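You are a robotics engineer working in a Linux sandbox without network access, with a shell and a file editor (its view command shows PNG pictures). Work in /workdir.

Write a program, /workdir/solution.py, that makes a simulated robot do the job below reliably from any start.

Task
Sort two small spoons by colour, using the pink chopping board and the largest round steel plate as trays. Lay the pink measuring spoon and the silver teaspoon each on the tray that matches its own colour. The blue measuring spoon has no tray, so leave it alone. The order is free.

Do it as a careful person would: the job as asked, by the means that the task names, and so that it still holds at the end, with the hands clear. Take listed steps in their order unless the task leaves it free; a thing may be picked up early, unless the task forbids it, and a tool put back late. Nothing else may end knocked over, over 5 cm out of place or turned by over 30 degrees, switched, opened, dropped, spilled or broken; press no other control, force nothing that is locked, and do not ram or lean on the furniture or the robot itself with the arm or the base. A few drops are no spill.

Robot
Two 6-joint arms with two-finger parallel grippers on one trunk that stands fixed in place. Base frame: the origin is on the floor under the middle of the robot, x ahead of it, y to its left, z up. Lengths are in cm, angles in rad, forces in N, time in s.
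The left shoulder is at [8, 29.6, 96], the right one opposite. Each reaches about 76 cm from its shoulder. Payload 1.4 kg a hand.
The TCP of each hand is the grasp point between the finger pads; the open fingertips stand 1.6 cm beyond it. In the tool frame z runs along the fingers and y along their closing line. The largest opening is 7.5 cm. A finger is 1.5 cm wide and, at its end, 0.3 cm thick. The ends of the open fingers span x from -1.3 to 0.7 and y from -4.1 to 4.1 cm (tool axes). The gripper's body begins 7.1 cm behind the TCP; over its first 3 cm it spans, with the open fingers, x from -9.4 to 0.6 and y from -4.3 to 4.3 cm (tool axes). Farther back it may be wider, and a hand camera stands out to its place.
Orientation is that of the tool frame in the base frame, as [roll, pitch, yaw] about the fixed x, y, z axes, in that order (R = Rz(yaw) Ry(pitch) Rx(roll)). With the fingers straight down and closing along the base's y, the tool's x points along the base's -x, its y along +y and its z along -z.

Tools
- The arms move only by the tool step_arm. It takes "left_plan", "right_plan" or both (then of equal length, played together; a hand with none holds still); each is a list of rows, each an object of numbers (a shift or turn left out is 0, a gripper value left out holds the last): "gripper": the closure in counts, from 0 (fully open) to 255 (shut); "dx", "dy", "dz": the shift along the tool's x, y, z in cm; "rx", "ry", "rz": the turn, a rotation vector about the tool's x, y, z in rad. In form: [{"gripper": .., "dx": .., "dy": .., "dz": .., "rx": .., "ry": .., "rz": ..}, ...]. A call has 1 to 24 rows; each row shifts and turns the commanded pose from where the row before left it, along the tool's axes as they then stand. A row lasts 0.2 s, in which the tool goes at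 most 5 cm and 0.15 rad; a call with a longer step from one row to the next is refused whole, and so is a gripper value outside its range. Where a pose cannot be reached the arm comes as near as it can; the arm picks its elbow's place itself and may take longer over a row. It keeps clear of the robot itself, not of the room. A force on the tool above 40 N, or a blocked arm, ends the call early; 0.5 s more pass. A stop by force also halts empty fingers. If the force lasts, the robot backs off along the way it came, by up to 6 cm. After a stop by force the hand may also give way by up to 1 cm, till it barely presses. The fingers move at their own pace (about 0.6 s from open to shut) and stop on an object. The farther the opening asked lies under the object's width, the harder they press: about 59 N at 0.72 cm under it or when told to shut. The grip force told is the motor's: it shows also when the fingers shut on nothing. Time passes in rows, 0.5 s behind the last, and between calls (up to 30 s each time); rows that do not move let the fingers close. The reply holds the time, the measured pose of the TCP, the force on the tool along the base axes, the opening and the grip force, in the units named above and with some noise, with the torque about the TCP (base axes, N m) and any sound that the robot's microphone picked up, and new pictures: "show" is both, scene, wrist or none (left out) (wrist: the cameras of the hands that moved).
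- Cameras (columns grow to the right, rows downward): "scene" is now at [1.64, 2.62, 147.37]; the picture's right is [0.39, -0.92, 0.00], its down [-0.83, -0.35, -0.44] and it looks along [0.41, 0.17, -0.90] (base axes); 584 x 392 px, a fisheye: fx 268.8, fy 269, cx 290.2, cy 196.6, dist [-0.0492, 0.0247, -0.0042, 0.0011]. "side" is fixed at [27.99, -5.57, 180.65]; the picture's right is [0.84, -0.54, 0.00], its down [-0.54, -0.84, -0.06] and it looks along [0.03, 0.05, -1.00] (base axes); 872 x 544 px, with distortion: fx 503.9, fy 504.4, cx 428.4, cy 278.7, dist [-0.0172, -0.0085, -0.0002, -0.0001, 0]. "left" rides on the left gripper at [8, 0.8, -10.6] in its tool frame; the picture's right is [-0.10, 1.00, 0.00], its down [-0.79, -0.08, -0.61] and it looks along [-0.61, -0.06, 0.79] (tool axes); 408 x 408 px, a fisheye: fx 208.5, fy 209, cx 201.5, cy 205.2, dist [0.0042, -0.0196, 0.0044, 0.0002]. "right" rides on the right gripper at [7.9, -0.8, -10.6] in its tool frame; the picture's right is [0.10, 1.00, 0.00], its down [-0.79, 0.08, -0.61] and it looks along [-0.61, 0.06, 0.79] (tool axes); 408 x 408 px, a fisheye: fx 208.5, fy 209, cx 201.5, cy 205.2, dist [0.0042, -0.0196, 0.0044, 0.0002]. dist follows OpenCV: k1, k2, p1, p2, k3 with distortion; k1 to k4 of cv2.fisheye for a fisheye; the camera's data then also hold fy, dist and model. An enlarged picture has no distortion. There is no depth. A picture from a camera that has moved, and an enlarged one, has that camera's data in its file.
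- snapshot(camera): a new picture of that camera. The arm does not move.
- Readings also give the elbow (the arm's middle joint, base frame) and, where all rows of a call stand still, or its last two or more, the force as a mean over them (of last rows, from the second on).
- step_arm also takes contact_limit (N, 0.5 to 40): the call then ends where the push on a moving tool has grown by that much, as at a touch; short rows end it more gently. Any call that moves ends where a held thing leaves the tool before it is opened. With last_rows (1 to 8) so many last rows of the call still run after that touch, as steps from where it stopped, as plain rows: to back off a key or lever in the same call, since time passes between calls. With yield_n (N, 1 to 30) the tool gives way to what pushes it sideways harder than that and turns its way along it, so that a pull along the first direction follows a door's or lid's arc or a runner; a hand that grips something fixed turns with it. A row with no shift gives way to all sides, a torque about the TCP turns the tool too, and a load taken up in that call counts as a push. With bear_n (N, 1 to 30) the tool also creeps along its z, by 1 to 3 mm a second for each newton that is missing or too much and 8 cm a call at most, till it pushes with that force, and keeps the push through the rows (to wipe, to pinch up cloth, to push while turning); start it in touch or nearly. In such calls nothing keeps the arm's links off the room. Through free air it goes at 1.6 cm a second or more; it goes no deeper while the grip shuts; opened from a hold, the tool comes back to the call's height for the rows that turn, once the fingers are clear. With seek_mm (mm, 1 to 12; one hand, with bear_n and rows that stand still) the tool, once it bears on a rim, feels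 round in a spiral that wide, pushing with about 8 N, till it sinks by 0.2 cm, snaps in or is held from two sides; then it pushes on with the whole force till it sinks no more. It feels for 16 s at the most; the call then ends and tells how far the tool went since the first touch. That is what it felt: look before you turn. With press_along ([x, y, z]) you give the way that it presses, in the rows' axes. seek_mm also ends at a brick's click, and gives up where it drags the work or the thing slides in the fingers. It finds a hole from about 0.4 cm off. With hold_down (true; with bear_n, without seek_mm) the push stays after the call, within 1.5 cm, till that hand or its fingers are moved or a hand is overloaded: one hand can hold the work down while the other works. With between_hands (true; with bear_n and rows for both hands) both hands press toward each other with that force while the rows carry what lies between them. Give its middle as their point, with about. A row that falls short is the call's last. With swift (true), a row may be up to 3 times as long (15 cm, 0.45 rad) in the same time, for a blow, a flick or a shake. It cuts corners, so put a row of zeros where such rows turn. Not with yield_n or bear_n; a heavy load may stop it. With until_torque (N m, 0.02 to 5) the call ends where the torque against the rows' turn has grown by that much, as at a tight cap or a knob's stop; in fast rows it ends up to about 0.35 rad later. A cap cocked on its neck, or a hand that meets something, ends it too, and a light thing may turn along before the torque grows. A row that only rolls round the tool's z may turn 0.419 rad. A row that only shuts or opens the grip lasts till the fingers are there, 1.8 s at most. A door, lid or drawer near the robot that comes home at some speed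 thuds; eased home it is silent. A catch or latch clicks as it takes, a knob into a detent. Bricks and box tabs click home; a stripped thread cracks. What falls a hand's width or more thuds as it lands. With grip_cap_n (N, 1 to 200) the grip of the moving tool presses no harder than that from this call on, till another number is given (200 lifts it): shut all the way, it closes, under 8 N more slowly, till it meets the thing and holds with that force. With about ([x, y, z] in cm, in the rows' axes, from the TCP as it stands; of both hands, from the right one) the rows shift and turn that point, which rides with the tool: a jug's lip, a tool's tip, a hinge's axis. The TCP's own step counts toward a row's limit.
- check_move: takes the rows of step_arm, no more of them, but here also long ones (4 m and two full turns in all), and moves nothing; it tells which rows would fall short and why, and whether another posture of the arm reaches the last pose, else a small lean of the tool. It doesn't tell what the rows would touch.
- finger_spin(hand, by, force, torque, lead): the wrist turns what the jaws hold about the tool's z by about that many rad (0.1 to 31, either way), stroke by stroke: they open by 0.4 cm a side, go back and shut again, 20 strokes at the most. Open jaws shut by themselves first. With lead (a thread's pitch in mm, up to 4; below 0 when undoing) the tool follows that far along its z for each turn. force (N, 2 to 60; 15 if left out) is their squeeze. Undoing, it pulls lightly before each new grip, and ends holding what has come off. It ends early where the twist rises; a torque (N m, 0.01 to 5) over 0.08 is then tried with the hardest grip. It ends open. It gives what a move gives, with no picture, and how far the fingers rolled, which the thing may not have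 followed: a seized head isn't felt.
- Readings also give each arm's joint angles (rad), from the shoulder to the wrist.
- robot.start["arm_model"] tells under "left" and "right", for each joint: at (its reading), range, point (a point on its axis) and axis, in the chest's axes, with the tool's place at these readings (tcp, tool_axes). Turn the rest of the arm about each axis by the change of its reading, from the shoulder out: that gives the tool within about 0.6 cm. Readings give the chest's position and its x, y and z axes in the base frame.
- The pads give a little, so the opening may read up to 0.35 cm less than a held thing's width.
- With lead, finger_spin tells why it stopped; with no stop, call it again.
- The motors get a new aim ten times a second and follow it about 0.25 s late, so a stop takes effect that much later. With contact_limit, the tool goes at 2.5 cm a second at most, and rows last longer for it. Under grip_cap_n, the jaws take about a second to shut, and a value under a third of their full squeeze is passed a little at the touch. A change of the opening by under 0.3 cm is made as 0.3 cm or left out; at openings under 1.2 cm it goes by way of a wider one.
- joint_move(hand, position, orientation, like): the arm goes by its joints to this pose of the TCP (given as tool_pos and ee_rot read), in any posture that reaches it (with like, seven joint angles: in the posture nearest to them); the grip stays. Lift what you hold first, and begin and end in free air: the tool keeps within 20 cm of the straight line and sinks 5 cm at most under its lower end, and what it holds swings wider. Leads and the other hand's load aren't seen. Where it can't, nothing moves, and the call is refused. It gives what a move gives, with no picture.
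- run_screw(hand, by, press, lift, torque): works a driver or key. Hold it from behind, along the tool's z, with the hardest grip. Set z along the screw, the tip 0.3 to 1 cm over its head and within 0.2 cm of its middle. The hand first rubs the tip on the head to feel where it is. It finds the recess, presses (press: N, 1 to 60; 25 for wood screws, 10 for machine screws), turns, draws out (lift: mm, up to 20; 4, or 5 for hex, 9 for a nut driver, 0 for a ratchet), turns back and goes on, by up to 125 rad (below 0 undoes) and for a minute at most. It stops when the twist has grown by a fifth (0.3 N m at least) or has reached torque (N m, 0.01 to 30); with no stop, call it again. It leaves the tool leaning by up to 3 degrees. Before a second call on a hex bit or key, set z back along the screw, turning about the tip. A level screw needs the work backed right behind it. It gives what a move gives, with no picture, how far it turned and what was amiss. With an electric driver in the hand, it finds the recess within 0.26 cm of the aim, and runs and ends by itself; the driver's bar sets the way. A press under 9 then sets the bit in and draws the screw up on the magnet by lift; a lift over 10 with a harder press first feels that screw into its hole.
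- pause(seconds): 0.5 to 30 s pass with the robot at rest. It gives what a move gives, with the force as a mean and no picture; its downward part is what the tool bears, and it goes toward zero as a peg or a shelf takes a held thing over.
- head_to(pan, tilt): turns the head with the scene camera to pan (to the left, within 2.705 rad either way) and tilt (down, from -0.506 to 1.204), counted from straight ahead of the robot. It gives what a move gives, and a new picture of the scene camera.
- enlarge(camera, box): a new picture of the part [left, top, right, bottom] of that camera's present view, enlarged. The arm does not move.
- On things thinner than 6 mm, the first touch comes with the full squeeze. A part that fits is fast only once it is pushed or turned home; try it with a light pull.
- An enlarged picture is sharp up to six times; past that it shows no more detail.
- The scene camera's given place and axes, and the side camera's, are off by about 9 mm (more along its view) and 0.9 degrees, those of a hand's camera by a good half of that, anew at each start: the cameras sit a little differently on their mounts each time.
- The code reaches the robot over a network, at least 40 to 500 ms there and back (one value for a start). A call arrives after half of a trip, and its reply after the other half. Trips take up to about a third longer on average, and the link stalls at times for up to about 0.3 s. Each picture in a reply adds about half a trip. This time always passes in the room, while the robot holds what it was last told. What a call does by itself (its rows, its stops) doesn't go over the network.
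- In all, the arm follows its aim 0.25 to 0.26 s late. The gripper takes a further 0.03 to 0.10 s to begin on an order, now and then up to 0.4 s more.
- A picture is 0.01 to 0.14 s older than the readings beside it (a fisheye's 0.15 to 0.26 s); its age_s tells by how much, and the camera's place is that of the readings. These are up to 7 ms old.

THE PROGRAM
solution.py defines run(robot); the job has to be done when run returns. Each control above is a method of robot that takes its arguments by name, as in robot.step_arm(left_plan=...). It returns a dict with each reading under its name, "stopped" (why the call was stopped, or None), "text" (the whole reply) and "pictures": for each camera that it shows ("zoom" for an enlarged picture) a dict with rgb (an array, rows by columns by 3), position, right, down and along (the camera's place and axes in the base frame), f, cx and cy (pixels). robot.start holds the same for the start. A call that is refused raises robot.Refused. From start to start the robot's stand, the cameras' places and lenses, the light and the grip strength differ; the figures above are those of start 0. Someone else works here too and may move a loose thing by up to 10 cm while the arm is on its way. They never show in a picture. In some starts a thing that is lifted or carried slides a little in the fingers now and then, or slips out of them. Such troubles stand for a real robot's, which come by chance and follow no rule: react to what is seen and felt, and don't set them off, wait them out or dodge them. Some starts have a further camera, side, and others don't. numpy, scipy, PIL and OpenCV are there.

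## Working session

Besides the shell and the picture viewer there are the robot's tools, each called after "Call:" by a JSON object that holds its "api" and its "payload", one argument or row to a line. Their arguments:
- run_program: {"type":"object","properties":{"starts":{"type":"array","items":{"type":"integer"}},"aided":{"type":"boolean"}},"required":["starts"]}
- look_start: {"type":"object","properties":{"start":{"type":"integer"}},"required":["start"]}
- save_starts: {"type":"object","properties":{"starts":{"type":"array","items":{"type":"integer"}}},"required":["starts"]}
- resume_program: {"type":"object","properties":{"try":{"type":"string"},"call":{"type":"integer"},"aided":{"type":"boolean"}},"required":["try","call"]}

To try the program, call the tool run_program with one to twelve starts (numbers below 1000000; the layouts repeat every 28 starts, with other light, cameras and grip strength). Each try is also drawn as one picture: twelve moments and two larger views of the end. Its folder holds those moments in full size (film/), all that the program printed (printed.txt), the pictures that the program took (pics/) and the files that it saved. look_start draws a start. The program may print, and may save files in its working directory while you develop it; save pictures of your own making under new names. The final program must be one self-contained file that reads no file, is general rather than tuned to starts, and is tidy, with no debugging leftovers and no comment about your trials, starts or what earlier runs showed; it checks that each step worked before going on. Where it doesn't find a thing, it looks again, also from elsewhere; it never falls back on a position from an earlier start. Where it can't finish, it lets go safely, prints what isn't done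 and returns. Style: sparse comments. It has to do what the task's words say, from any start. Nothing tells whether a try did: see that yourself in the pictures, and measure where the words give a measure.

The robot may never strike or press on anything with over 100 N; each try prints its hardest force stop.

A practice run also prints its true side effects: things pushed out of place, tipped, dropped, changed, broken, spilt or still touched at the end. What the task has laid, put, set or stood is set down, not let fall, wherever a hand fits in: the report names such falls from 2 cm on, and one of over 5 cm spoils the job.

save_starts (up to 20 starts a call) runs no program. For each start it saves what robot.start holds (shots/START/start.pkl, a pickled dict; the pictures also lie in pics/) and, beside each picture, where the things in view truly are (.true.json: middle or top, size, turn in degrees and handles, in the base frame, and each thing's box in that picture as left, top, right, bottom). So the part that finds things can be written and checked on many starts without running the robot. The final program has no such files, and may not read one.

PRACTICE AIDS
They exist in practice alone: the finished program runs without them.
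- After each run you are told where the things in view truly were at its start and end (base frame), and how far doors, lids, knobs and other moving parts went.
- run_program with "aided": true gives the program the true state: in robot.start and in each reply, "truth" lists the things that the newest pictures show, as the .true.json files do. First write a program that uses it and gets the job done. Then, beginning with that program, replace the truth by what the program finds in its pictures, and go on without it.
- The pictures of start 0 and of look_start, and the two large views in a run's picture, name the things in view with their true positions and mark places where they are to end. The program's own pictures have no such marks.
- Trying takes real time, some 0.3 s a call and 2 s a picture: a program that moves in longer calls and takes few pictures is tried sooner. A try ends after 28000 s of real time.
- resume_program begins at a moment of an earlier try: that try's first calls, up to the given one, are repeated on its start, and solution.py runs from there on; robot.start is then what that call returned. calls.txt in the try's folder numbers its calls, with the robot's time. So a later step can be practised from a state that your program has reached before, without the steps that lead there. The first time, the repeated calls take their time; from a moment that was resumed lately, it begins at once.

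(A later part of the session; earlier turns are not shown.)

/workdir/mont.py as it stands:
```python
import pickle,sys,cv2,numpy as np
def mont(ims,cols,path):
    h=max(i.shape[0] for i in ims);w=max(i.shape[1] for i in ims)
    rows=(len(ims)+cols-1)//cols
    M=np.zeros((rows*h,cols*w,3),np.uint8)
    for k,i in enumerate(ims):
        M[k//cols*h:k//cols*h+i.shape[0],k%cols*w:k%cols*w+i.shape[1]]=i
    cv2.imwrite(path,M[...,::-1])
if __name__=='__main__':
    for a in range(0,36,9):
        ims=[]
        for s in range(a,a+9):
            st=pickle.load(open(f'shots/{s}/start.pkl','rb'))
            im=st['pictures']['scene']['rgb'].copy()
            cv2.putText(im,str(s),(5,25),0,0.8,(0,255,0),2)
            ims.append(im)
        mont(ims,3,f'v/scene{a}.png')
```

View /workdir/v/a.png

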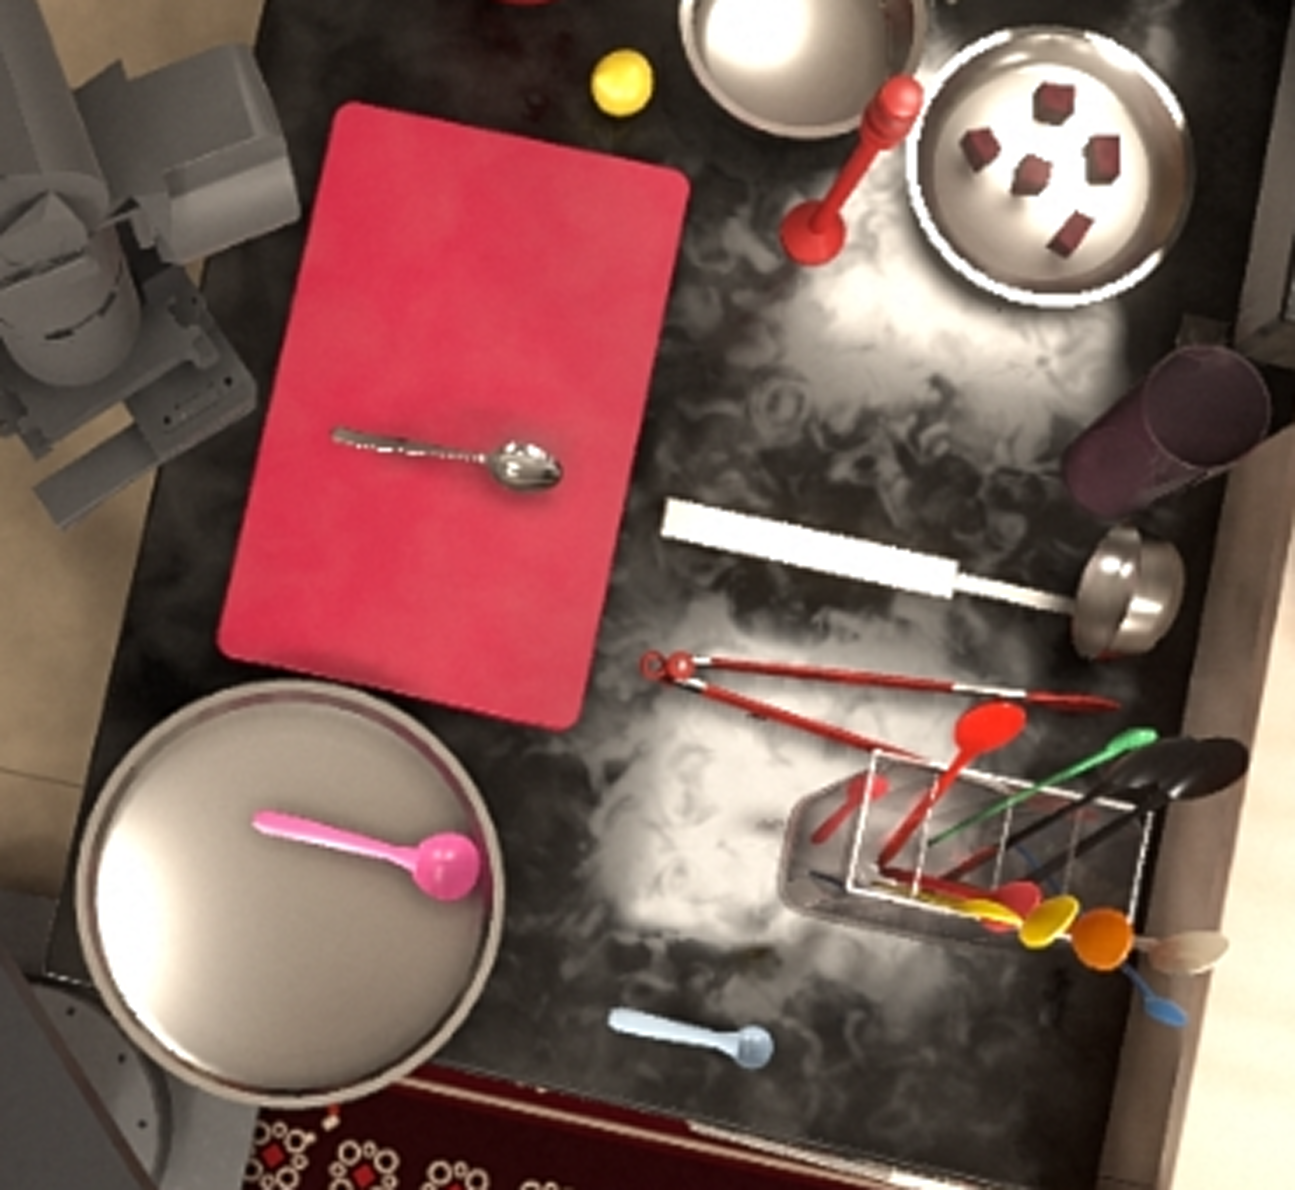

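View /workdir/v/b.png

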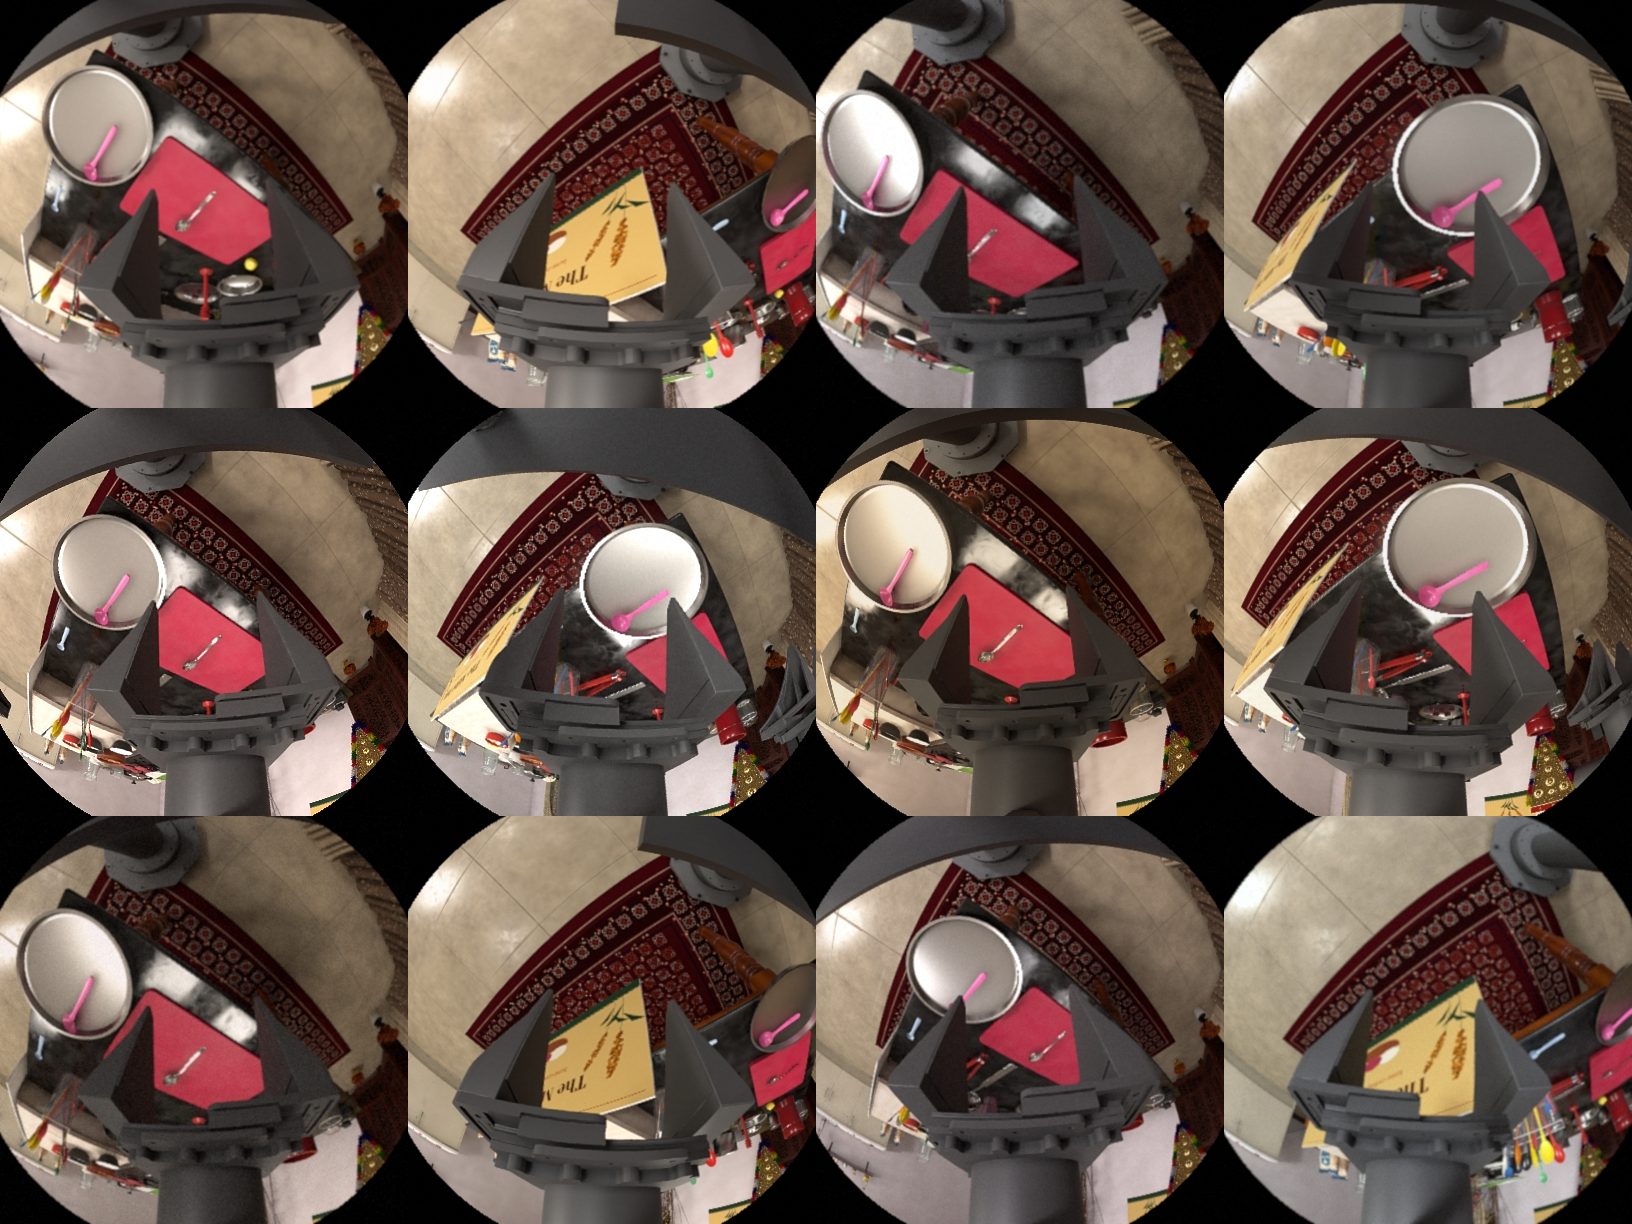

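```bash
cd /workdir && cat > solution.py <<'E'
import numpy as np, pickle
from scipy.spatial.transform import Rotation as Rot
np.set_printoptions(precision=2, suppress=True, linewidth=200)
def down(yaw):
    return Rot.from_euler('z', yaw).as_matrix() @ np.diag([-1.0, 1, -1])
def pose(r,h):
    return np.array(r[h+'_tool_pos']), Rot.from_euler('xyz', r[h+'_ee_rot']).as_matrix()
def rows(p0,R0,p1,R1,step=3.0,turn=0.12):
    rv=Rot.from_matrix(R0.T@R1).as_rotvec()
    n=int(max(1,np.ceil(np.linalg.norm(p1-p0)/step),np.ceil(np.linalg.norm(rv)/turn)))
    out=[];R=R0
    for i in range(n):
        d=R.T@(p1-p0)/n
        out.append(dict(dx=d[0],dy=d[1],dz=d[2],rx=rv[0]/n,ry=rv[1]/n,rz=rv[2]/n))
        R=R@Rot.from_rotvec(rv/n).as_matrix()
    return [{k:float(v) for k,v in r.items()} for r in out]
LOG=[]
def run(robot):
    r=robot.start
    cmd={h:pose(r,h) for h in('left','right')}
    def go(h,p,R,tag='',grip=None,step=3.0,**kw):
        nonlocal r
        pl=rows(*cmd[h],np.array(p,float),R,step=step)
        if grip is not None: pl[0]['gripper']=grip
        r=robot.step_arm(**{h+'_plan':pl},**kw)
        cmd[h]=(np.array(p,float),R)
        q,Q=pose(r,h)
        print(tag,h,'t',r['time_s'],'cmd',np.array(p),'err',q-p,'rot',np.degrees(Rot.from_matrix(Q@R.T).as_rotvec()),'F',r[h+'_force'],'gap',r[h+'_finger_gap'],r['stopped'])
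        LOG.append((tag,r))
    th={(t['name'],t.get('size',[0])[0]):t for t in r['truth']} if isinstance(r['truth'],list) else None
    print(type(r['truth']))
    if th is None:
        print(r['truth'])
    p,R=cmd['right']
    go('right',[p[0],p[1],103],down(0),'up')
    go('right',[24,-44,103],down(-0.3),'park')
    p,R=cmd['left']
    go('left',[p[0],p[1],103],down(0),'up')
    go('left',[24,44,103],down(0.3),'park')
    print(r['text'])
    r=robot.head_to(pan=0.1,tilt=1.0);LOG.append(('head',r))
    r=robot.enlarge(camera='scene',box=[190,100,390,300]);LOG.append(('zoom',r))
    print({k:v for k,v in r['pictures']['zoom'].items() if k!='rgb'},r['pictures']['zoom']['rgb'].shape)
    pink=np.array(th[('measuring spoon',13.5)]['centre']);tea=np.array(th[('teaspoon',14.0)]['centre'])
    R=down(-np.pi/4)
    for name,c in(('tea',tea),('pink',pink)):
        go('left',[c[0],c[1],95],R,name+'95',show='wrist')
        go('left',[c[0],c[1],87],R,name+'87',grip=150,show='wrist')
        go('left',[c[0],c[1],82.5],R,name+'82',show='wrist')
        r=robot.enlarge(camera='left',box=[130,100,290,260]);LOG.append(('zoom'+name,r))
        go('left',[c[0],c[1],82.5],R,name+'82again')
        go('left',[c[0],c[1],87],R,name+'87',grip=0)
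        go('left',[c[0],c[1],87],down(np.pi/4-0.3),name+'87side',show='wrist')
        r=robot.enlarge(camera='left',box=[130,80,290,240]);LOG.append(('zoomside'+name,r))
        go('left',[c[0],c[1],95],R,name+'95')
    pickle.dump(LOG,open('log.pkl','wb'))
E
```

```text
(no output)
```

Call:
{"api": "run_program", "payload": {
  "starts": [0],
  "aided": true
}}

```text
start 0: the program ran to its end; ended at 35 s after 24 calls; force stops 0; side effects: none; picture: runs/003_start0/film.png
truly, at the start (base frame, cm): measuring spoon middle [37.1, 0.7, 77.2], turned -45.0 degrees; chopping board middle [55.9, 19.8, 76.6], turned -45.0 degrees; teaspoon middle [53.7, 17.7, 77.9], turned -45.0 degrees; large steel plate middle [31.8, 0.7, 77.2], turned -45.0 degrees; measuring spoon middle [47.2, -18.9, 76.6], turned -45.0 degrees; long spoon middle [59.7, -18.4, 88.0], turned -151.0 degrees; long spoon middle [61.9, -20.4, 88.0], turned -163.0 degrees; long spoon middle [61.5, -18.7, 86.1], turned -116.0 degrees; long spoon middle [63.9, -21.7, 87.0], turned -118.0 degrees; drink stirrer middle [65.7, -23.5, 88.4], turned -136.0 degrees; long spoon middle [65.7, -24.2, 88.0], turned -97.0 degrees; small spoon middle [57.8, -15.7, 82.3], turned -134.0 degrees; cutlery caddy middle [63.1, -17.8, 83.4], turned -45.0 degrees
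truly, at the end (base frame, cm): measuring spoon middle [37.1, 0.7, 77.2], turned -45.0 degrees; chopping board middle [55.9, 19.8, 76.6], turned -45.0 degrees; teaspoon middle [53.7, 17.7, 77.9], turned -45.0 degrees; large steel plate middle [31.8, 0.7, 77.2], turned -45.0 degrees; measuring spoon middle [47.2, -18.9, 76.6], turned -45.0 degrees; small spoon middle [57.8, -15.7, 82.3], turned -134.0 degrees; long spoon middle [59.7, -18.4, 88.0], turned -151.0 degrees; long spoon middle [63.0, -13.9, 88.0], turned 73.0 degrees; small spoon middle [60.6, -12.5, 81.4], turned 45.0 degrees; long spoon middle [61.5, -18.7, 86.1], turned -116.0 degrees; long spoon middle [61.9, -20.4, 88.0], turned -163.0 degrees; drink stirrer middle [66.0, -16.3, 89.8], turned 56.0 degrees; cutlery caddy middle [63.1, -17.8, 83.4], turned -45.0 degrees; long spoon middle [63.9, -21.7, 87.0], turned -118.0 degrees; long spoon middle [66.7, -18.3, 87.4], turned 16.0 degrees; tongs middle [68.1, -8.3, 77.5], turned -45.0 degrees
truly, parts that move: mixer drive coupling turns from 0 (shut) to 360 (open) degrees: 0 at the start, 0 to 0 on the way, 0 at the end
-0.599, -0.005, 0.0, 1.63, 1.515, 1.576, -0.295]
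left_elbow: [7.6, 31.1, 122.38]
right_tool_pos: [24.08, -44.13, 102.94]
right_ee_rot: [-3.14, -0.005, 2.848]
right_force: [2.4, -1.5, 1.5]
right_moment: [-0.01, 0.03, 0.04]
right_finger_gap: 7.5
right_grasp_force: 0.1
right_joint angles: [-0.602, 0.014, 0.0, 1.614, 1.517, 1.574, -0.309]
right_elbow: [8.01, -31.3, 122.41]
left joints allow a turn about the tool's z of: [1.571, -2.269]
chest position: [0.01, 0.01, 95.98]
chest axes: [[1.0, 0.0, 0.0], [0.0, 1.0, 0.0], [0.0, 0.0, 1.0]]
head pan, tilt: [0.398, 1.115]
{'position': array([  3.02,   0.76, 148.2 ]), 'right': array([ 0.1, -1. ,  0. ]), 'down': array([-0.84, -0.08, -0.54]), 'along': array([ 0.54,  0.05, -0.84]), 'f': 697.8, 'cx': 292.5, 'cy': 280.8, 'age_s': 0.205} (584, 584, 3)
tea95 left t 10.5 cmd [53.7 17.7 95. ] err [-8.04  7.01  2.28] rot [-0.25 -0.68 16.89] F [-5.5, 0.9, -2.4] gap 7.5 None
tea87 left t 11.9 cmd [53.7 17.7 87. ] err [-7.68  6.91  2.55] rot [-0.51 -1.13 16.72] F [1.3, -0.4, 2.4] gap 3.06 None
tea82 left t 13.0 cmd [53.7 17.7 82.5] err [-7.66  6.95  2.56] rot [-0.33 -0.98 16.72] F [2.5, -0.6, 0.6] gap 3.06 None
tea82again left t 14.2 cmd [53.7 17.7 82.5] err [-7.7   6.87  2.54] rot [-0.33 -0.98 16.72] F [-0.3, 0.3, 1.2] gap 3.06 None
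tea87 left t 15.3 cmd [53.7 17.7 87. ] err [-8.19  7.06  1.24] rot [ 0.17  0.38 16.6 ] F [-5.3, 0.3, -3.1] gap 7.5 None
tea87side left t 18.2 cmd [53.7 17.7 87. ] err [-8.    6.81  1.52] rot [ 0.14  0.45 15.48] F [2.9, 0.2, -0.2] gap 7.5 None
tea95 left t 21.5 cmd [53.7 17.7 95. ] err [-7.92  7.07  1.86] rot [-0.07 -0.45 16.89] F [-5.2, 1.1, -2.3] gap 7.5 None
pink95 left t 23.8 cmd [37.1  0.7 95. ] err [-2.6   2.99  2.21] rot [-0.76 -0.29 16.09] F [-7.3, 6.9, -4.2] gap 7.5 None
pink87 left t 25.1 cmd [37.1  0.7 87. ] err [-2.38  2.7   2.69] rot [-1.07 -0.7  16.31] F [0.7, -0.2, 1.8] gap 3.1 None
pink82 left t 26.2 cmd [37.1  0.7 82.5] err [-2.38  2.66  2.57] rot [-0.76 -0.58 16.32] F [-0.1, -1.7, 1.0] gap 3.1 None
pink82again left t 27.5 cmd [37.1  0.7 82.5] err [-2.36  2.67  2.54] rot [-0.76 -0.58 16.37] F [-0.4, -1.1, 1.8] gap 3.1 None
pink87 left t 28.6 cmd [37.1  0.7 87. ] err [-2.58  2.99  1.27] rot [ 0.71  0.41 16.32] F [-0.7, -0.2, -1.9] gap 7.46 None
pink87side left t 31.5 cmd [37.1  0.7 87. ] err [-2.5   2.86  1.61] rot [ 0.47  0.19 15.6 ] F [4.5, -4.3, 0.7] gap 7.46 None
pink95 left t 34.6 cmd [37.1  0.7 95. ] err [-2.46  3.09  2.02] rot [-0.41 -0.7  17.01] F [-9.4, 7.4, -4.7] gap 7.46 None
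```

```bash
cd /workdir && ls runs/003_start0 runs/003_start0/* | head -80; head -30 runs/003_start0/printed.txt; cat runs/003_start0/calls.txt | cut -c1-200
```

```text
runs/003_start0/calls.txt
runs/003_start0/film.png
runs/003_start0/log.pkl
runs/003_start0/printed.txt
runs/003_start0/solution.py

runs/003_start0:
calls.txt
film
film.png
log.pkl
pics
printed.txt
solution.py

runs/003_start0/film:
00_0s.png
01_6s.png
02_6s.png
03_7s.png
04_13s.png
05_13s.png
06_18s.png
07_18s.png
08_24s.png
09_31s.png
10_31s.png
11_35s.png

runs/003_start0/pics:
000_left.json
000_left.png
000_right.json
000_right.png
000_scene.json
000_scene.png
000_side.json
000_side.png
006_scene.json
006_scene.png
007_zoom.json
007_zoom.png
008_left.json
008_left.png
009_left.json
009_left.png
010_left.json
010_left.png
012_zoom.json
012_zoom.png
015_left.json
015_left.png
017_zoom.json
017_zoom.png
019_left.json
019_left.png
021_left.json
021_left.png
022_left.json
022_left.png
023_zoom.json
023_zoom.png
026_left.json
026_left.png
028_zoom.json
028_zoom.png
<class 'list'>
up right t 1.3 cmd [ 28.86 -42.02 103.  ] err [-0.08 -0.08 -0.04] rot [-0.38  0.12 -0.21] F [-3.8, 2.5, -3.6] gap 7.5 None
park right t 2.7 cmd [ 24 -44 103] err [ 0.08 -0.13 -0.1 ] rot [0.08 0.57 0.6 ] F [2.9, -2.0, 2.3] gap 7.5 None
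up left t 3.6 cmd [ 31.72  23.46 103.  ] err [-0.04 -0.04 -0.01] rot [ 0.09 -0.   -0.02] F [1.3, -0.3, 1.2] gap 7.5 None
park left t 5.9 cmd [ 24  44 103] err [-0.22 -0.2   0.01] rot [0.27 0.2  0.21] F [-0.9, -2.5, -0.9] gap 7.5 None
time_s: 5.9
left_tool_pos: [23.78, 43.8, 103.01]
left_ee_rot: [3.136, -0.002, -2.838]
left_force: [-0.9, -2.5, -0.9]
left_moment: [0.03, 0.02, 0.07]
left_finger_gap: 7.5
left_grasp_force: 0.0
left_joint angles: [-0.599, -0.005, 0.0, 1.63, 1.515, 1.576, -0.295]
left_elbow: [7.6, 31.1, 122.38]
right_tool_pos: [24.08, -44.13, 102.94]
right_ee_rot: [-3.14, -0.005, 2.848]
right_force: [2.4, -1.5, 1.5]
right_moment: [-0.01, 0.03, 0.04]
right_finger_gap: 7.5
right_grasp_force: 0.1
right_joint angles: [-0.602, 0.014, 0.0, 1.614, 1.517, 1.574, -0.309]
right_elbow: [8.01, -31.3, 122.41]
left joints allow a turn about the tool's z of: [1.571, -2.269]
chest position: [0.01, 0.01, 95.98]
chest axes: [[1.0, 0.0, 0.0], [0.0, 1.0, 0.0], [0.0, 0.0, 1.0]]
head pan, tilt: [0.398, 1.115]
{'position': array([  3.02,   0.76, 148.2 ]), 'right': array([ 0.1, -1. ,  0. ]), 'down': array([-0.84, -0.08, -0.54]), 'along': array([ 0.54,  0.05, -0.84]), 'f': 697.8, 'cx': 292.5, 'cy': 280.8, 'age_s': 0.205} (584, 584, 3)
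tea95 left t 10.5 cmd [53.7 17.7 95. ] err [-8.04  7.01  2.28] rot [-0.25 -0.68 16.89] F [-5.5, 0.9, -2.4] gap 7.5 None
tea87 left t 11.9 cmd [53.7 17.7 87. ] err [-7.68  6.91  2.55] rot [-0.51 -1.13 16.72] F [1.3, -0.4, 2.4] gap 3.06 None
tea82 left t 13.0 cmd [53.7 17.7 82.5] err [-7.66  6.95  2.56] rot [-0.33 -0.98 16.72] F [2.5, -0.6, 0.6] gap 3.06 None
1 1.3 s step_arm
2 2.7 s step_arm
3 3.6 s step_arm
4 5.9 s step_arm
5 7.3 s head_to
6 7.5 s enlarge
7 10.5 s step_arm
8 11.9 s step_arm
9 13.0 s step_arm
10 13.3 s enlarge
11 14.2 s step_arm
12 15.3 s step_arm
13 18.2 s step_arm
14 18.4 s enlarge
15 21.5 s step_arm
16 23.8 s step_arm
17 25.1 s step_arm
18 26.2 s step_arm
19 26.6 s enlarge
20 27.5 s step_arm
21 28.6 s step_arm
22 31.5 s step_arm
23 31.7 s enlarge
24 34.6 s step_arm
```

View /workdir/runs/003_start0/film.png

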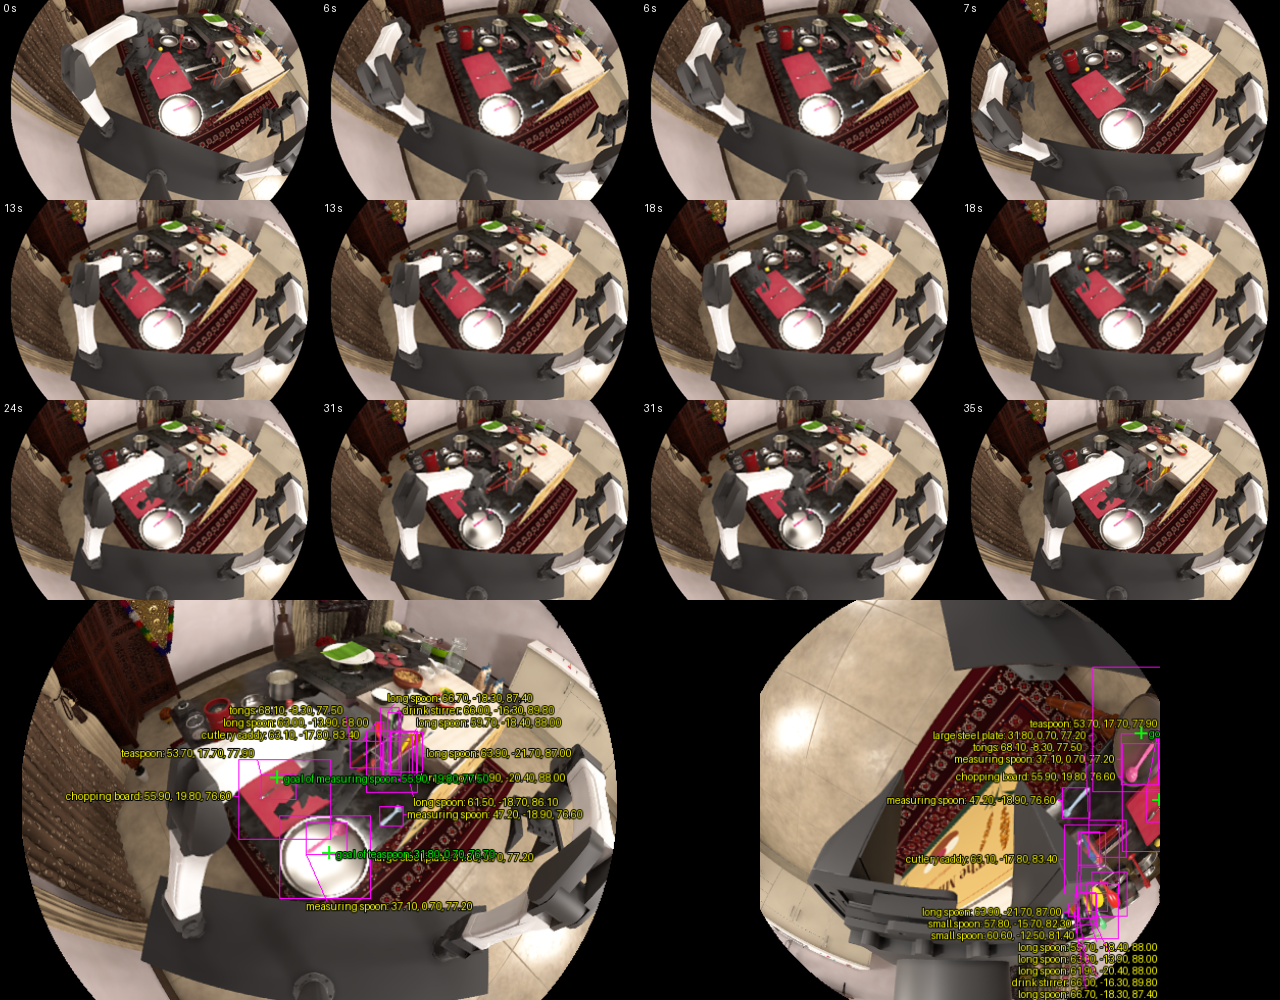

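```bash
cd /workdir && python3 -c "
import pickle
L=pickle.load(open('runs/003_start0/log.pkl','rb'))
for t,r in L[6:8]:
    print('==',t,[k for k in r]);print(r['text'])
"
```

```text
== tea95 ['stopped', 'text', 'time_s', 'left_tool_pos', 'left_ee_rot', 'left_force', 'left_moment', 'left_finger_gap', 'left_grasp_force', 'left_joint angles', 'left_elbow', 'left hand out of reach, approached as far as the arm can', 'right_tool_pos', 'right_ee_rot', 'right_force', 'right_moment', 'right_finger_gap', 'right_grasp_force', 'right_joint angles', 'right_elbow', "left joints allow a turn about the tool's z of", 'chest position', 'chest axes', 'head pan, tilt', 'truth', 'pictures']
time_s: 10.5
left_tool_pos: [45.66, 24.71, 97.28]
left_ee_rot: [3.138, 0.012, 2.651]
left_force: [-5.5, 0.9, -2.4]
left_moment: [-0.02, 0.01, 0.08]
left_finger_gap: 7.5
left_grasp_force: 0.1
left_joint angles: [0.168, 0.71, 0.0, 0.888, 1.531, 1.569, -0.323]
left_elbow: [24.89, 26.79, 116.0]
left hand out of reach, approached as far as the arm can: row 11 (row 11: joint 4 at its end (1 is at the shoulder); short by 2.1 cm and 0.052 rad)
right_tool_pos: [24.06, -44.13, 102.94]
right_ee_rot: [-3.14, -0.005, 2.848]
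right_force: [2.2, -1.5, 0.8]
right_moment: [0.0, 0.0, 0.0]
right_finger_gap: 7.5
right_grasp_force: 0.0
right_joint angles: [-0.602, 0.014, 0.0, 1.614, 1.517, 1.574, -0.309]
right_elbow: [8.01, -31.3, 122.41]
left joints allow a turn about the tool's z of: [1.745, -2.443]
chest position: [0.01, 0.01, 95.98]
chest axes: [[1.0, 0.0, 0.0], [0.0, 1.0, 0.0], [0.0, 0.0, 1.0]]
head pan, tilt: [0.099, 1.0]
== tea87 ['stopped', 'text', 'time_s', 'left_tool_pos', 'left_ee_rot', 'left_force', 'left_moment', 'left_finger_gap', 'left_grasp_force', 'left_joint angles', 'left_elbow', 'right_tool_pos', 'right_ee_rot', 'right_force', 'right_moment', 'right_finger_gap', 'right_grasp_force', 'right_joint angles', 'right_elbow', "left joints allow a turn about the tool's z of", 'chest position', 'chest axes', 'head pan, tilt', 'truth', 'pictures']
time_s: 11.9
left_tool_pos: [46.02, 24.61, 89.55]
left_ee_rot: [3.137, 0.021, 2.648]
left_force: [1.3, -0.4, 2.4]
left_moment: [0.01, 0.05, 0.0]
left_finger_gap: 3.06
left_grasp_force: 0.0
left_joint angles: [0.168, 0.696, 0.0, 1.216, 1.208, 1.571, -0.326]
left_elbow: [24.71, 26.79, 116.21]
right_tool_pos: [24.06, -44.12, 102.94]
right_ee_rot: [-3.14, -0.005, 2.848]
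right_force: [2.2, -1.9, 2.6]
right_moment: [-0.01, -0.02, 0.01]
right_finger_gap: 7.5
right_grasp_force: 0.0
right_joint angles: [-0.602, 0.014, 0.0, 1.614, 1.517, 1.574, -0.309]
right_elbow: [8.01, -31.3, 122.41]
left joints allow a turn about the tool's z of: [1.745, -2.443]
chest position: [0.01, 0.01, 95.98]
chest axes: [[1.0, 0.0, 0.0], [0.0, 1.0, 0.0], [0.0, 0.0, 1.0]]
head pan, tilt: [0.099, 1.0]
```

```bash
cd /workdir && python3 -c "
import pickle,cv2
from mont import mont
L=pickle.load(open('runs/003_start0/log.pkl','rb'))
ims=[]
for t,r in L:
    for c,p in r.get('pictures',{}).items():
        if c=='scene':continue
        im=cv2.resize(p['rgb'],(500,500));cv2.putText(im,t,(5,25),0,0.8,(0,255,0),2);ims.append(im)
mont(ims[:1]+ims[2:],4,'v/a.png')
"
```

```text
(no output)
```

View /workdir/v/a.png

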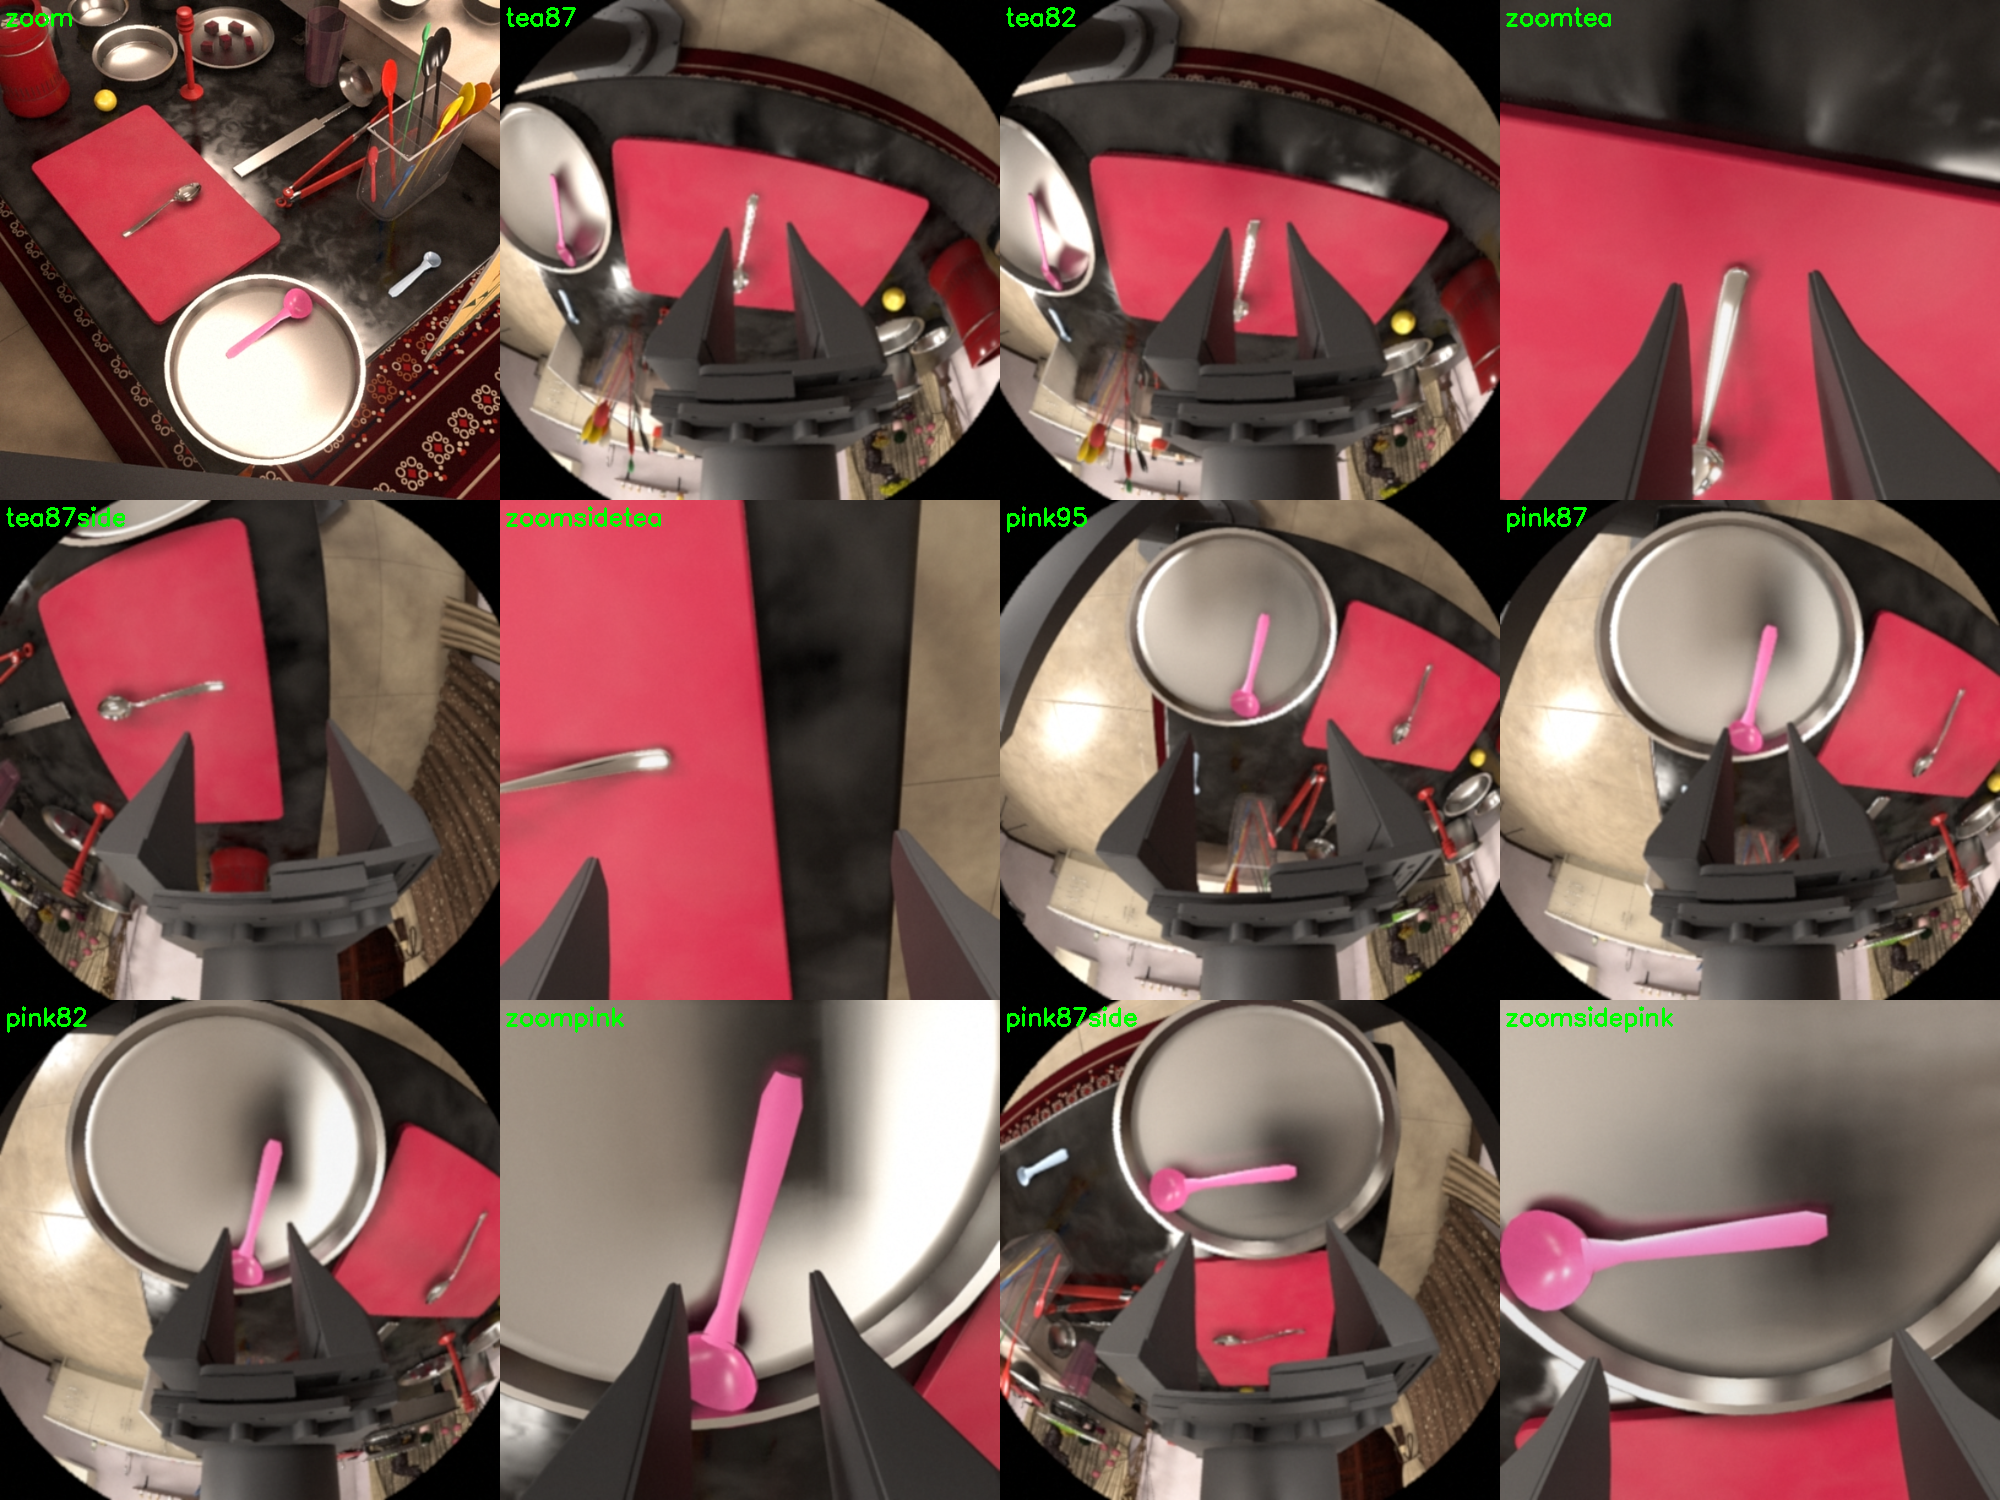

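```bash
cd /workdir && cat > kin.py <<'E'
import numpy as np, cv2
from scipy.spatial.transform import Rotation as Rot
def rotm(v): return cv2.Rodrigues(np.asarray(v,float))[0]
def rotv(R): return Rot.from_matrix(R).as_rotvec()
def tool_frame(yaw,lean=0.0,roll=0.0):
    return rotm([0,0,yaw])@rotm([0,-lean,0])@rotm([roll,0,0])@np.diag([-1.0,1,-1])
class Kin:
    def __init__(s,start,hand):
        m=start['arm_model'][hand]
        C=np.array(start['chest axes']).T; c=np.array(start['chest position'])
        use=[i for i,(a,b) in enumerate(m['range']) if b>a]
        s.use=use
        s.at=np.array(m['at'])[use]; s.lim=np.array(m['range'])[use]
        s.pt=np.array(m['point'])[use]@C.T+c
        ax=np.array(m['axis'])[use]@C.T; s.ax=ax/np.linalg.norm(ax,axis=1,keepdims=True)
        s.tcp=C@m['tcp']+c; s.R=C@np.array(m['tool_axes']).T
    def fk(s,q):
        R=np.eye(3);t=np.zeros(3);A=[];P=[]
        for a,p,d in zip(s.ax,s.pt,q-s.at):
            A.append(R@a);P.append(R@p+t)
            Q=rotm(a*d); t=t+R@(p-Q@p); R=R@Q
        return R@s.tcp+t,R@s.R,np.array(A),np.array(P)
    def ik(s,p,R,q=None,margin=0.06):
        q=s.at.copy() if q is None else q.copy()
        lo,hi=s.lim[:,0]+margin,s.lim[:,1]-margin
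        lo[2]=max(lo[2],0.5)
        for i in range(40):
            t,Q,A,P=s.fk(q)
            e=np.r_[p-t,20*rotv(R@Q.T)]
            if np.linalg.norm(e)<0.05:return q
            J=np.vstack([np.cross(A,t-P).T,20*A.T])
            d=np.linalg.solve(J.T@J+np.eye(6),J.T@e)
            q=np.clip(q+d*min(1,0.5/np.abs(d).max()),lo,hi)
        return None
if __name__=='__main__':
    import pickle
    np.set_printoptions(precision=2,suppress=True)
    st=pickle.load(open('shots/0/start.pkl','rb'))
    k=Kin(st,'left')
    L=pickle.load(open('runs/003_start0/log.pkl','rb'))
    for t,r in L[6:12]:
        print(k.fk(np.array(r['left_joint angles'])[k.use])[0],r['left_tool_pos'])
    for xy in[(35,1),(43,2),(52.4,19),(59.4,19),(63,20),(68,15),(66,10)]:
      for yaw in (-45,-15):
        out=[]
        for z in(78.5,84,88,92,96):
            for lean in range(0,60,2):
                q=k.ik(np.array([*xy,z]),tool_frame(np.radians(yaw),np.radians(lean)))
                if q is not None:out.append(lean);break
            else: out.append(None)
        print(xy,yaw,out,q)
E
time python3 kin.py
```

```text
[45.66 24.69 97.24] [45.66, 24.71, 97.28]
[46.04 24.67 89.57] [46.02, 24.61, 89.55]
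[46.01 24.68 85.  ] [46.04, 24.65, 85.06]Traceback (most recent call last):
  File "/workdir/kin.py", line 42, in <module>
    print(k.fk(np.array(r['left_joint angles'])[k.use])[0],r['left_tool_pos'])
                        ~^^^^^^^^^^^^^^^^^^^^^
KeyError: 'left_joint angles'

real	0m0.356s
user	0m0.410s
sys	0m0.077s
```

```bash
cd /workdir && sed -i 's/L\[6:12\]/L[6:9]/' kin.py && time python3 kin.py
```

```text
[45.66 24.69 97.24] [45.66, 24.71, 97.28]
[46.04 24.67 89.57] [46.02, 24.61, 89.55]
[46.01 24.68 85.  ] [46.04, 24.65, 85.06]
(35, 1) -45 [0, 0, 0, 0, 4] [0.79 0.69 0.96 1.42 1.57 0.  ]
(35, 1) -15 [0, 0, 0, 0, 2] [0.74 0.71 0.93 1.47 1.59 0.48]
(43, 2) -45 [0, 0, 2, 6, 10] [ 0.65  0.89  0.6   1.47  1.55 -0.13]
(43, 2) -15 [0, 0, 2, 6, 12] [0.64 0.82 0.72 1.4  1.65 0.37]
(52.4, 19) -45 [0, 0, 4, 8, 14] [ 0.24  0.87  0.63  1.42  1.44 -0.54]
(52.4, 19) -15 [0, 2, 4, 8, 14] [ 0.23  0.86  0.67  1.37  1.56 -0.03]
(59.4, 19) -45 [16, 20, 22, 26, 32] [ 0.15  0.9   0.65  1.13  1.25 -0.56]
(59.4, 19) -15 [16, 18, 20, 24, 28] [ 0.2   0.92  0.6   1.13  1.54 -0.06]
(63, 20) -45 [26, 28, 32, 36, 40] [ 0.09  0.97  0.57  1.03  1.15 -0.57]
(63, 20) -15 [24, 26, 28, 32, 36] [ 0.16  0.91  0.67  0.94  1.51 -0.08]
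(68, 15) -45 [42, 44, 46, 50, 54] [ 0.13  1.02  0.61  0.68  1.06 -0.42]
(68, 15) -15 [38, 40, 42, 44, 48] [ 0.23  0.99  0.62  0.69  1.55 -0.02]
(66, 10) -45 [40, 42, 44, 46, 50] [ 0.24  1.04  0.54  0.77  1.16 -0.37]
(66, 10) -15 [36, 38, 40, 44, 46] [0.33 1.02 0.55 0.77 1.62 0.05]
real	0m5.113s
user	0m5.255s
sys	0m0.056s
```

```bash
cd /workdir && python3 - <<'E'
k=open('kin.py').read().split("if __name__")[0]
open('solution.py','w').write(k+'''
import pickle
np.set_printoptions(precision=2, suppress=True, linewidth=200)
def pose(r,h):
    return np.array(r[h+'_tool_pos']), Rot.from_euler('xyz', r[h+'_ee_rot']).as_matrix()
def rows(p0,R0,p1,R1,step=3.0,turn=0.12):
    rv=rotv(R0.T@R1)
    n=int(max(1,np.ceil(np.linalg.norm(p1-p0)/step),np.ceil(np.linalg.norm(rv)/turn)))
    out=[];R=R0
    for i in range(n):
        d=R.T@(p1-p0)/n
        out.append(dict(dx=d[0],dy=d[1],dz=d[2],rx=rv[0]/n,ry=rv[1]/n,rz=rv[2]/n))
        R=R@rotm(rv/n)
    return [{k:float(v) for k,v in r.items()} for r in out]
LOG=[]
def run(robot):
    r=robot.start
    TH={}
    def note(r,tag):
        LOG.append((tag,r))
        for t in r.get('truth') or []:
            if 'size' not in t: continue
            k={('measuring spoon',13.5):'pink',('teaspoon',14.0):'tea',('chopping board',22.0):'board',('large steel plate',25.0):'plate',('measuring spoon',9.5):'blue'}.get((t['name'],t['size'][0]))
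            if k and r.get('pictures'):
                if k not in TH or np.linalg.norm(np.array(TH[k]['centre'])-t['centre'])>0.25:
                    print('      TRUTH',k,t['centre'],t['yaw'],t['tilt'],t['foot_top_z'])
                TH[k]=t
    note(r,'start')
    def go(h,p,R,tag='',grip=None,step=3.0,still=0,**kw):
        nonlocal r
        pl=rows(*pose(r,h),np.array(p,float),R,step=step)+[{} for _ in range(still)]
        if grip is not None: pl[0]['gripper']=grip
        r=robot.step_arm(**{h+'_plan':pl[:24]},**kw)
        q,Q=pose(r,h)
        print(tag,h,'t',r['time_s'],'at',q,'err',q-p,'rot',np.degrees(rotv(Q@R.T)),'F',r[h+'_force'],'gap',r[h+'_finger_gap'],r[h+'_grasp_force'],r['stopped'],[ (k,r[k]) for k in r if 'reach' in k or 'sound' in k])
        note(r,tag)
    for h,s in(('right',-1),('left',1)):
        p,R=pose(r,h)
        go(h,[p[0],p[1],100],tool_frame(0,0.25),'up')
        go(h,[24,44*s,100],tool_frame(0.3*s,0.25),'park',step=4)
    r=robot.head_to(pan=0.1,tilt=1.0);note(r,'head')
    r=robot.enlarge(camera='scene',box=[180,100,400,320]);note(r,'zoom')
    kin=Kin(robot.start,'left')
    for name,tray,floor,tfloor in(('tea','plate',77.2,76.3),('pink','board',76.3,77.2)):
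        def grasp():
            t=TH[name];a=np.radians(t['yaw']);u=np.array([np.cos(a),np.sin(a)])
            return np.array(t['centre'][:2])-1.2*u,a
        g,a=grasp()
        for lean in np.radians(np.arange(10,40,2)):
            if kin.ik(np.r_[g,84],tool_frame(a,lean)) is not None:break
        print('lean',np.degrees(lean))
        R=tool_frame(a,lean)
        tip=R@np.array([0.5,0,1.6])
        def at(xy,z): return np.r_[xy,z]-tip
        go('left',at(g-3*np.array([np.cos(a),np.sin(a)]),floor+10),tool_frame(a,lean+0.1),name+'10',grip=140,show='both')
        for hh in (5,2):
            g,a=grasp();R=tool_frame(a,lean);tip=R@np.array([0.5,0,1.6])
            go('left',at(g,floor+hh),R,name+str(hh),show='wrist')
        g,a=grasp()
        go('left',at(g,floor-1.5),R,name+'touch',step=0.25,contact_limit=4,show='wrist')
        print(r['text'].split('left_elbow')[1].split('right_tool')[0])
        z0=pose(r,'left')[0][2]
        r=robot.step_arm(left_plan=[{'gripper':255}]+[{}]*4,grip_cap_n=25,show='wrist');note(r,name+'shut')
        print('shut',r['left_tool_pos'],r['left_force'],r['left_finger_gap'],r['left_grasp_force'],r['stopped'])
        go('left',at(g,floor+5),R,name+'lift',step=1,show='both')
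        d=np.array(TH[tray]['centre'][:2])+(np.array([-3,-2]) if name=='tea' else np.array([-2,0]))
        go('left',at(d,tfloor+5),R,name+'carry',step=2,show='both')
        go('left',at(d,tfloor+2),R,name+'low',step=1)
        go('left',at(d,tfloor-1.5),R,name+'set',step=0.25,contact_limit=4,show='wrist')
        r=robot.step_arm(left_plan=[{'gripper':150}]+[{}]*2,show='wrist');note(r,name+'open')
        go('left',at(d,tfloor+6),R,name+'off',step=1,show='wrist')
        go('left',[24,44,100],tool_frame(0.3,0.25),'park',step=4)
        r=robot.enlarge(camera='scene',box=[180,100,400,320]);note(r,'zoom')
    pickle.dump(LOG,open('log.pkl','wb'))
''')
E
```

```text
(no output)
```

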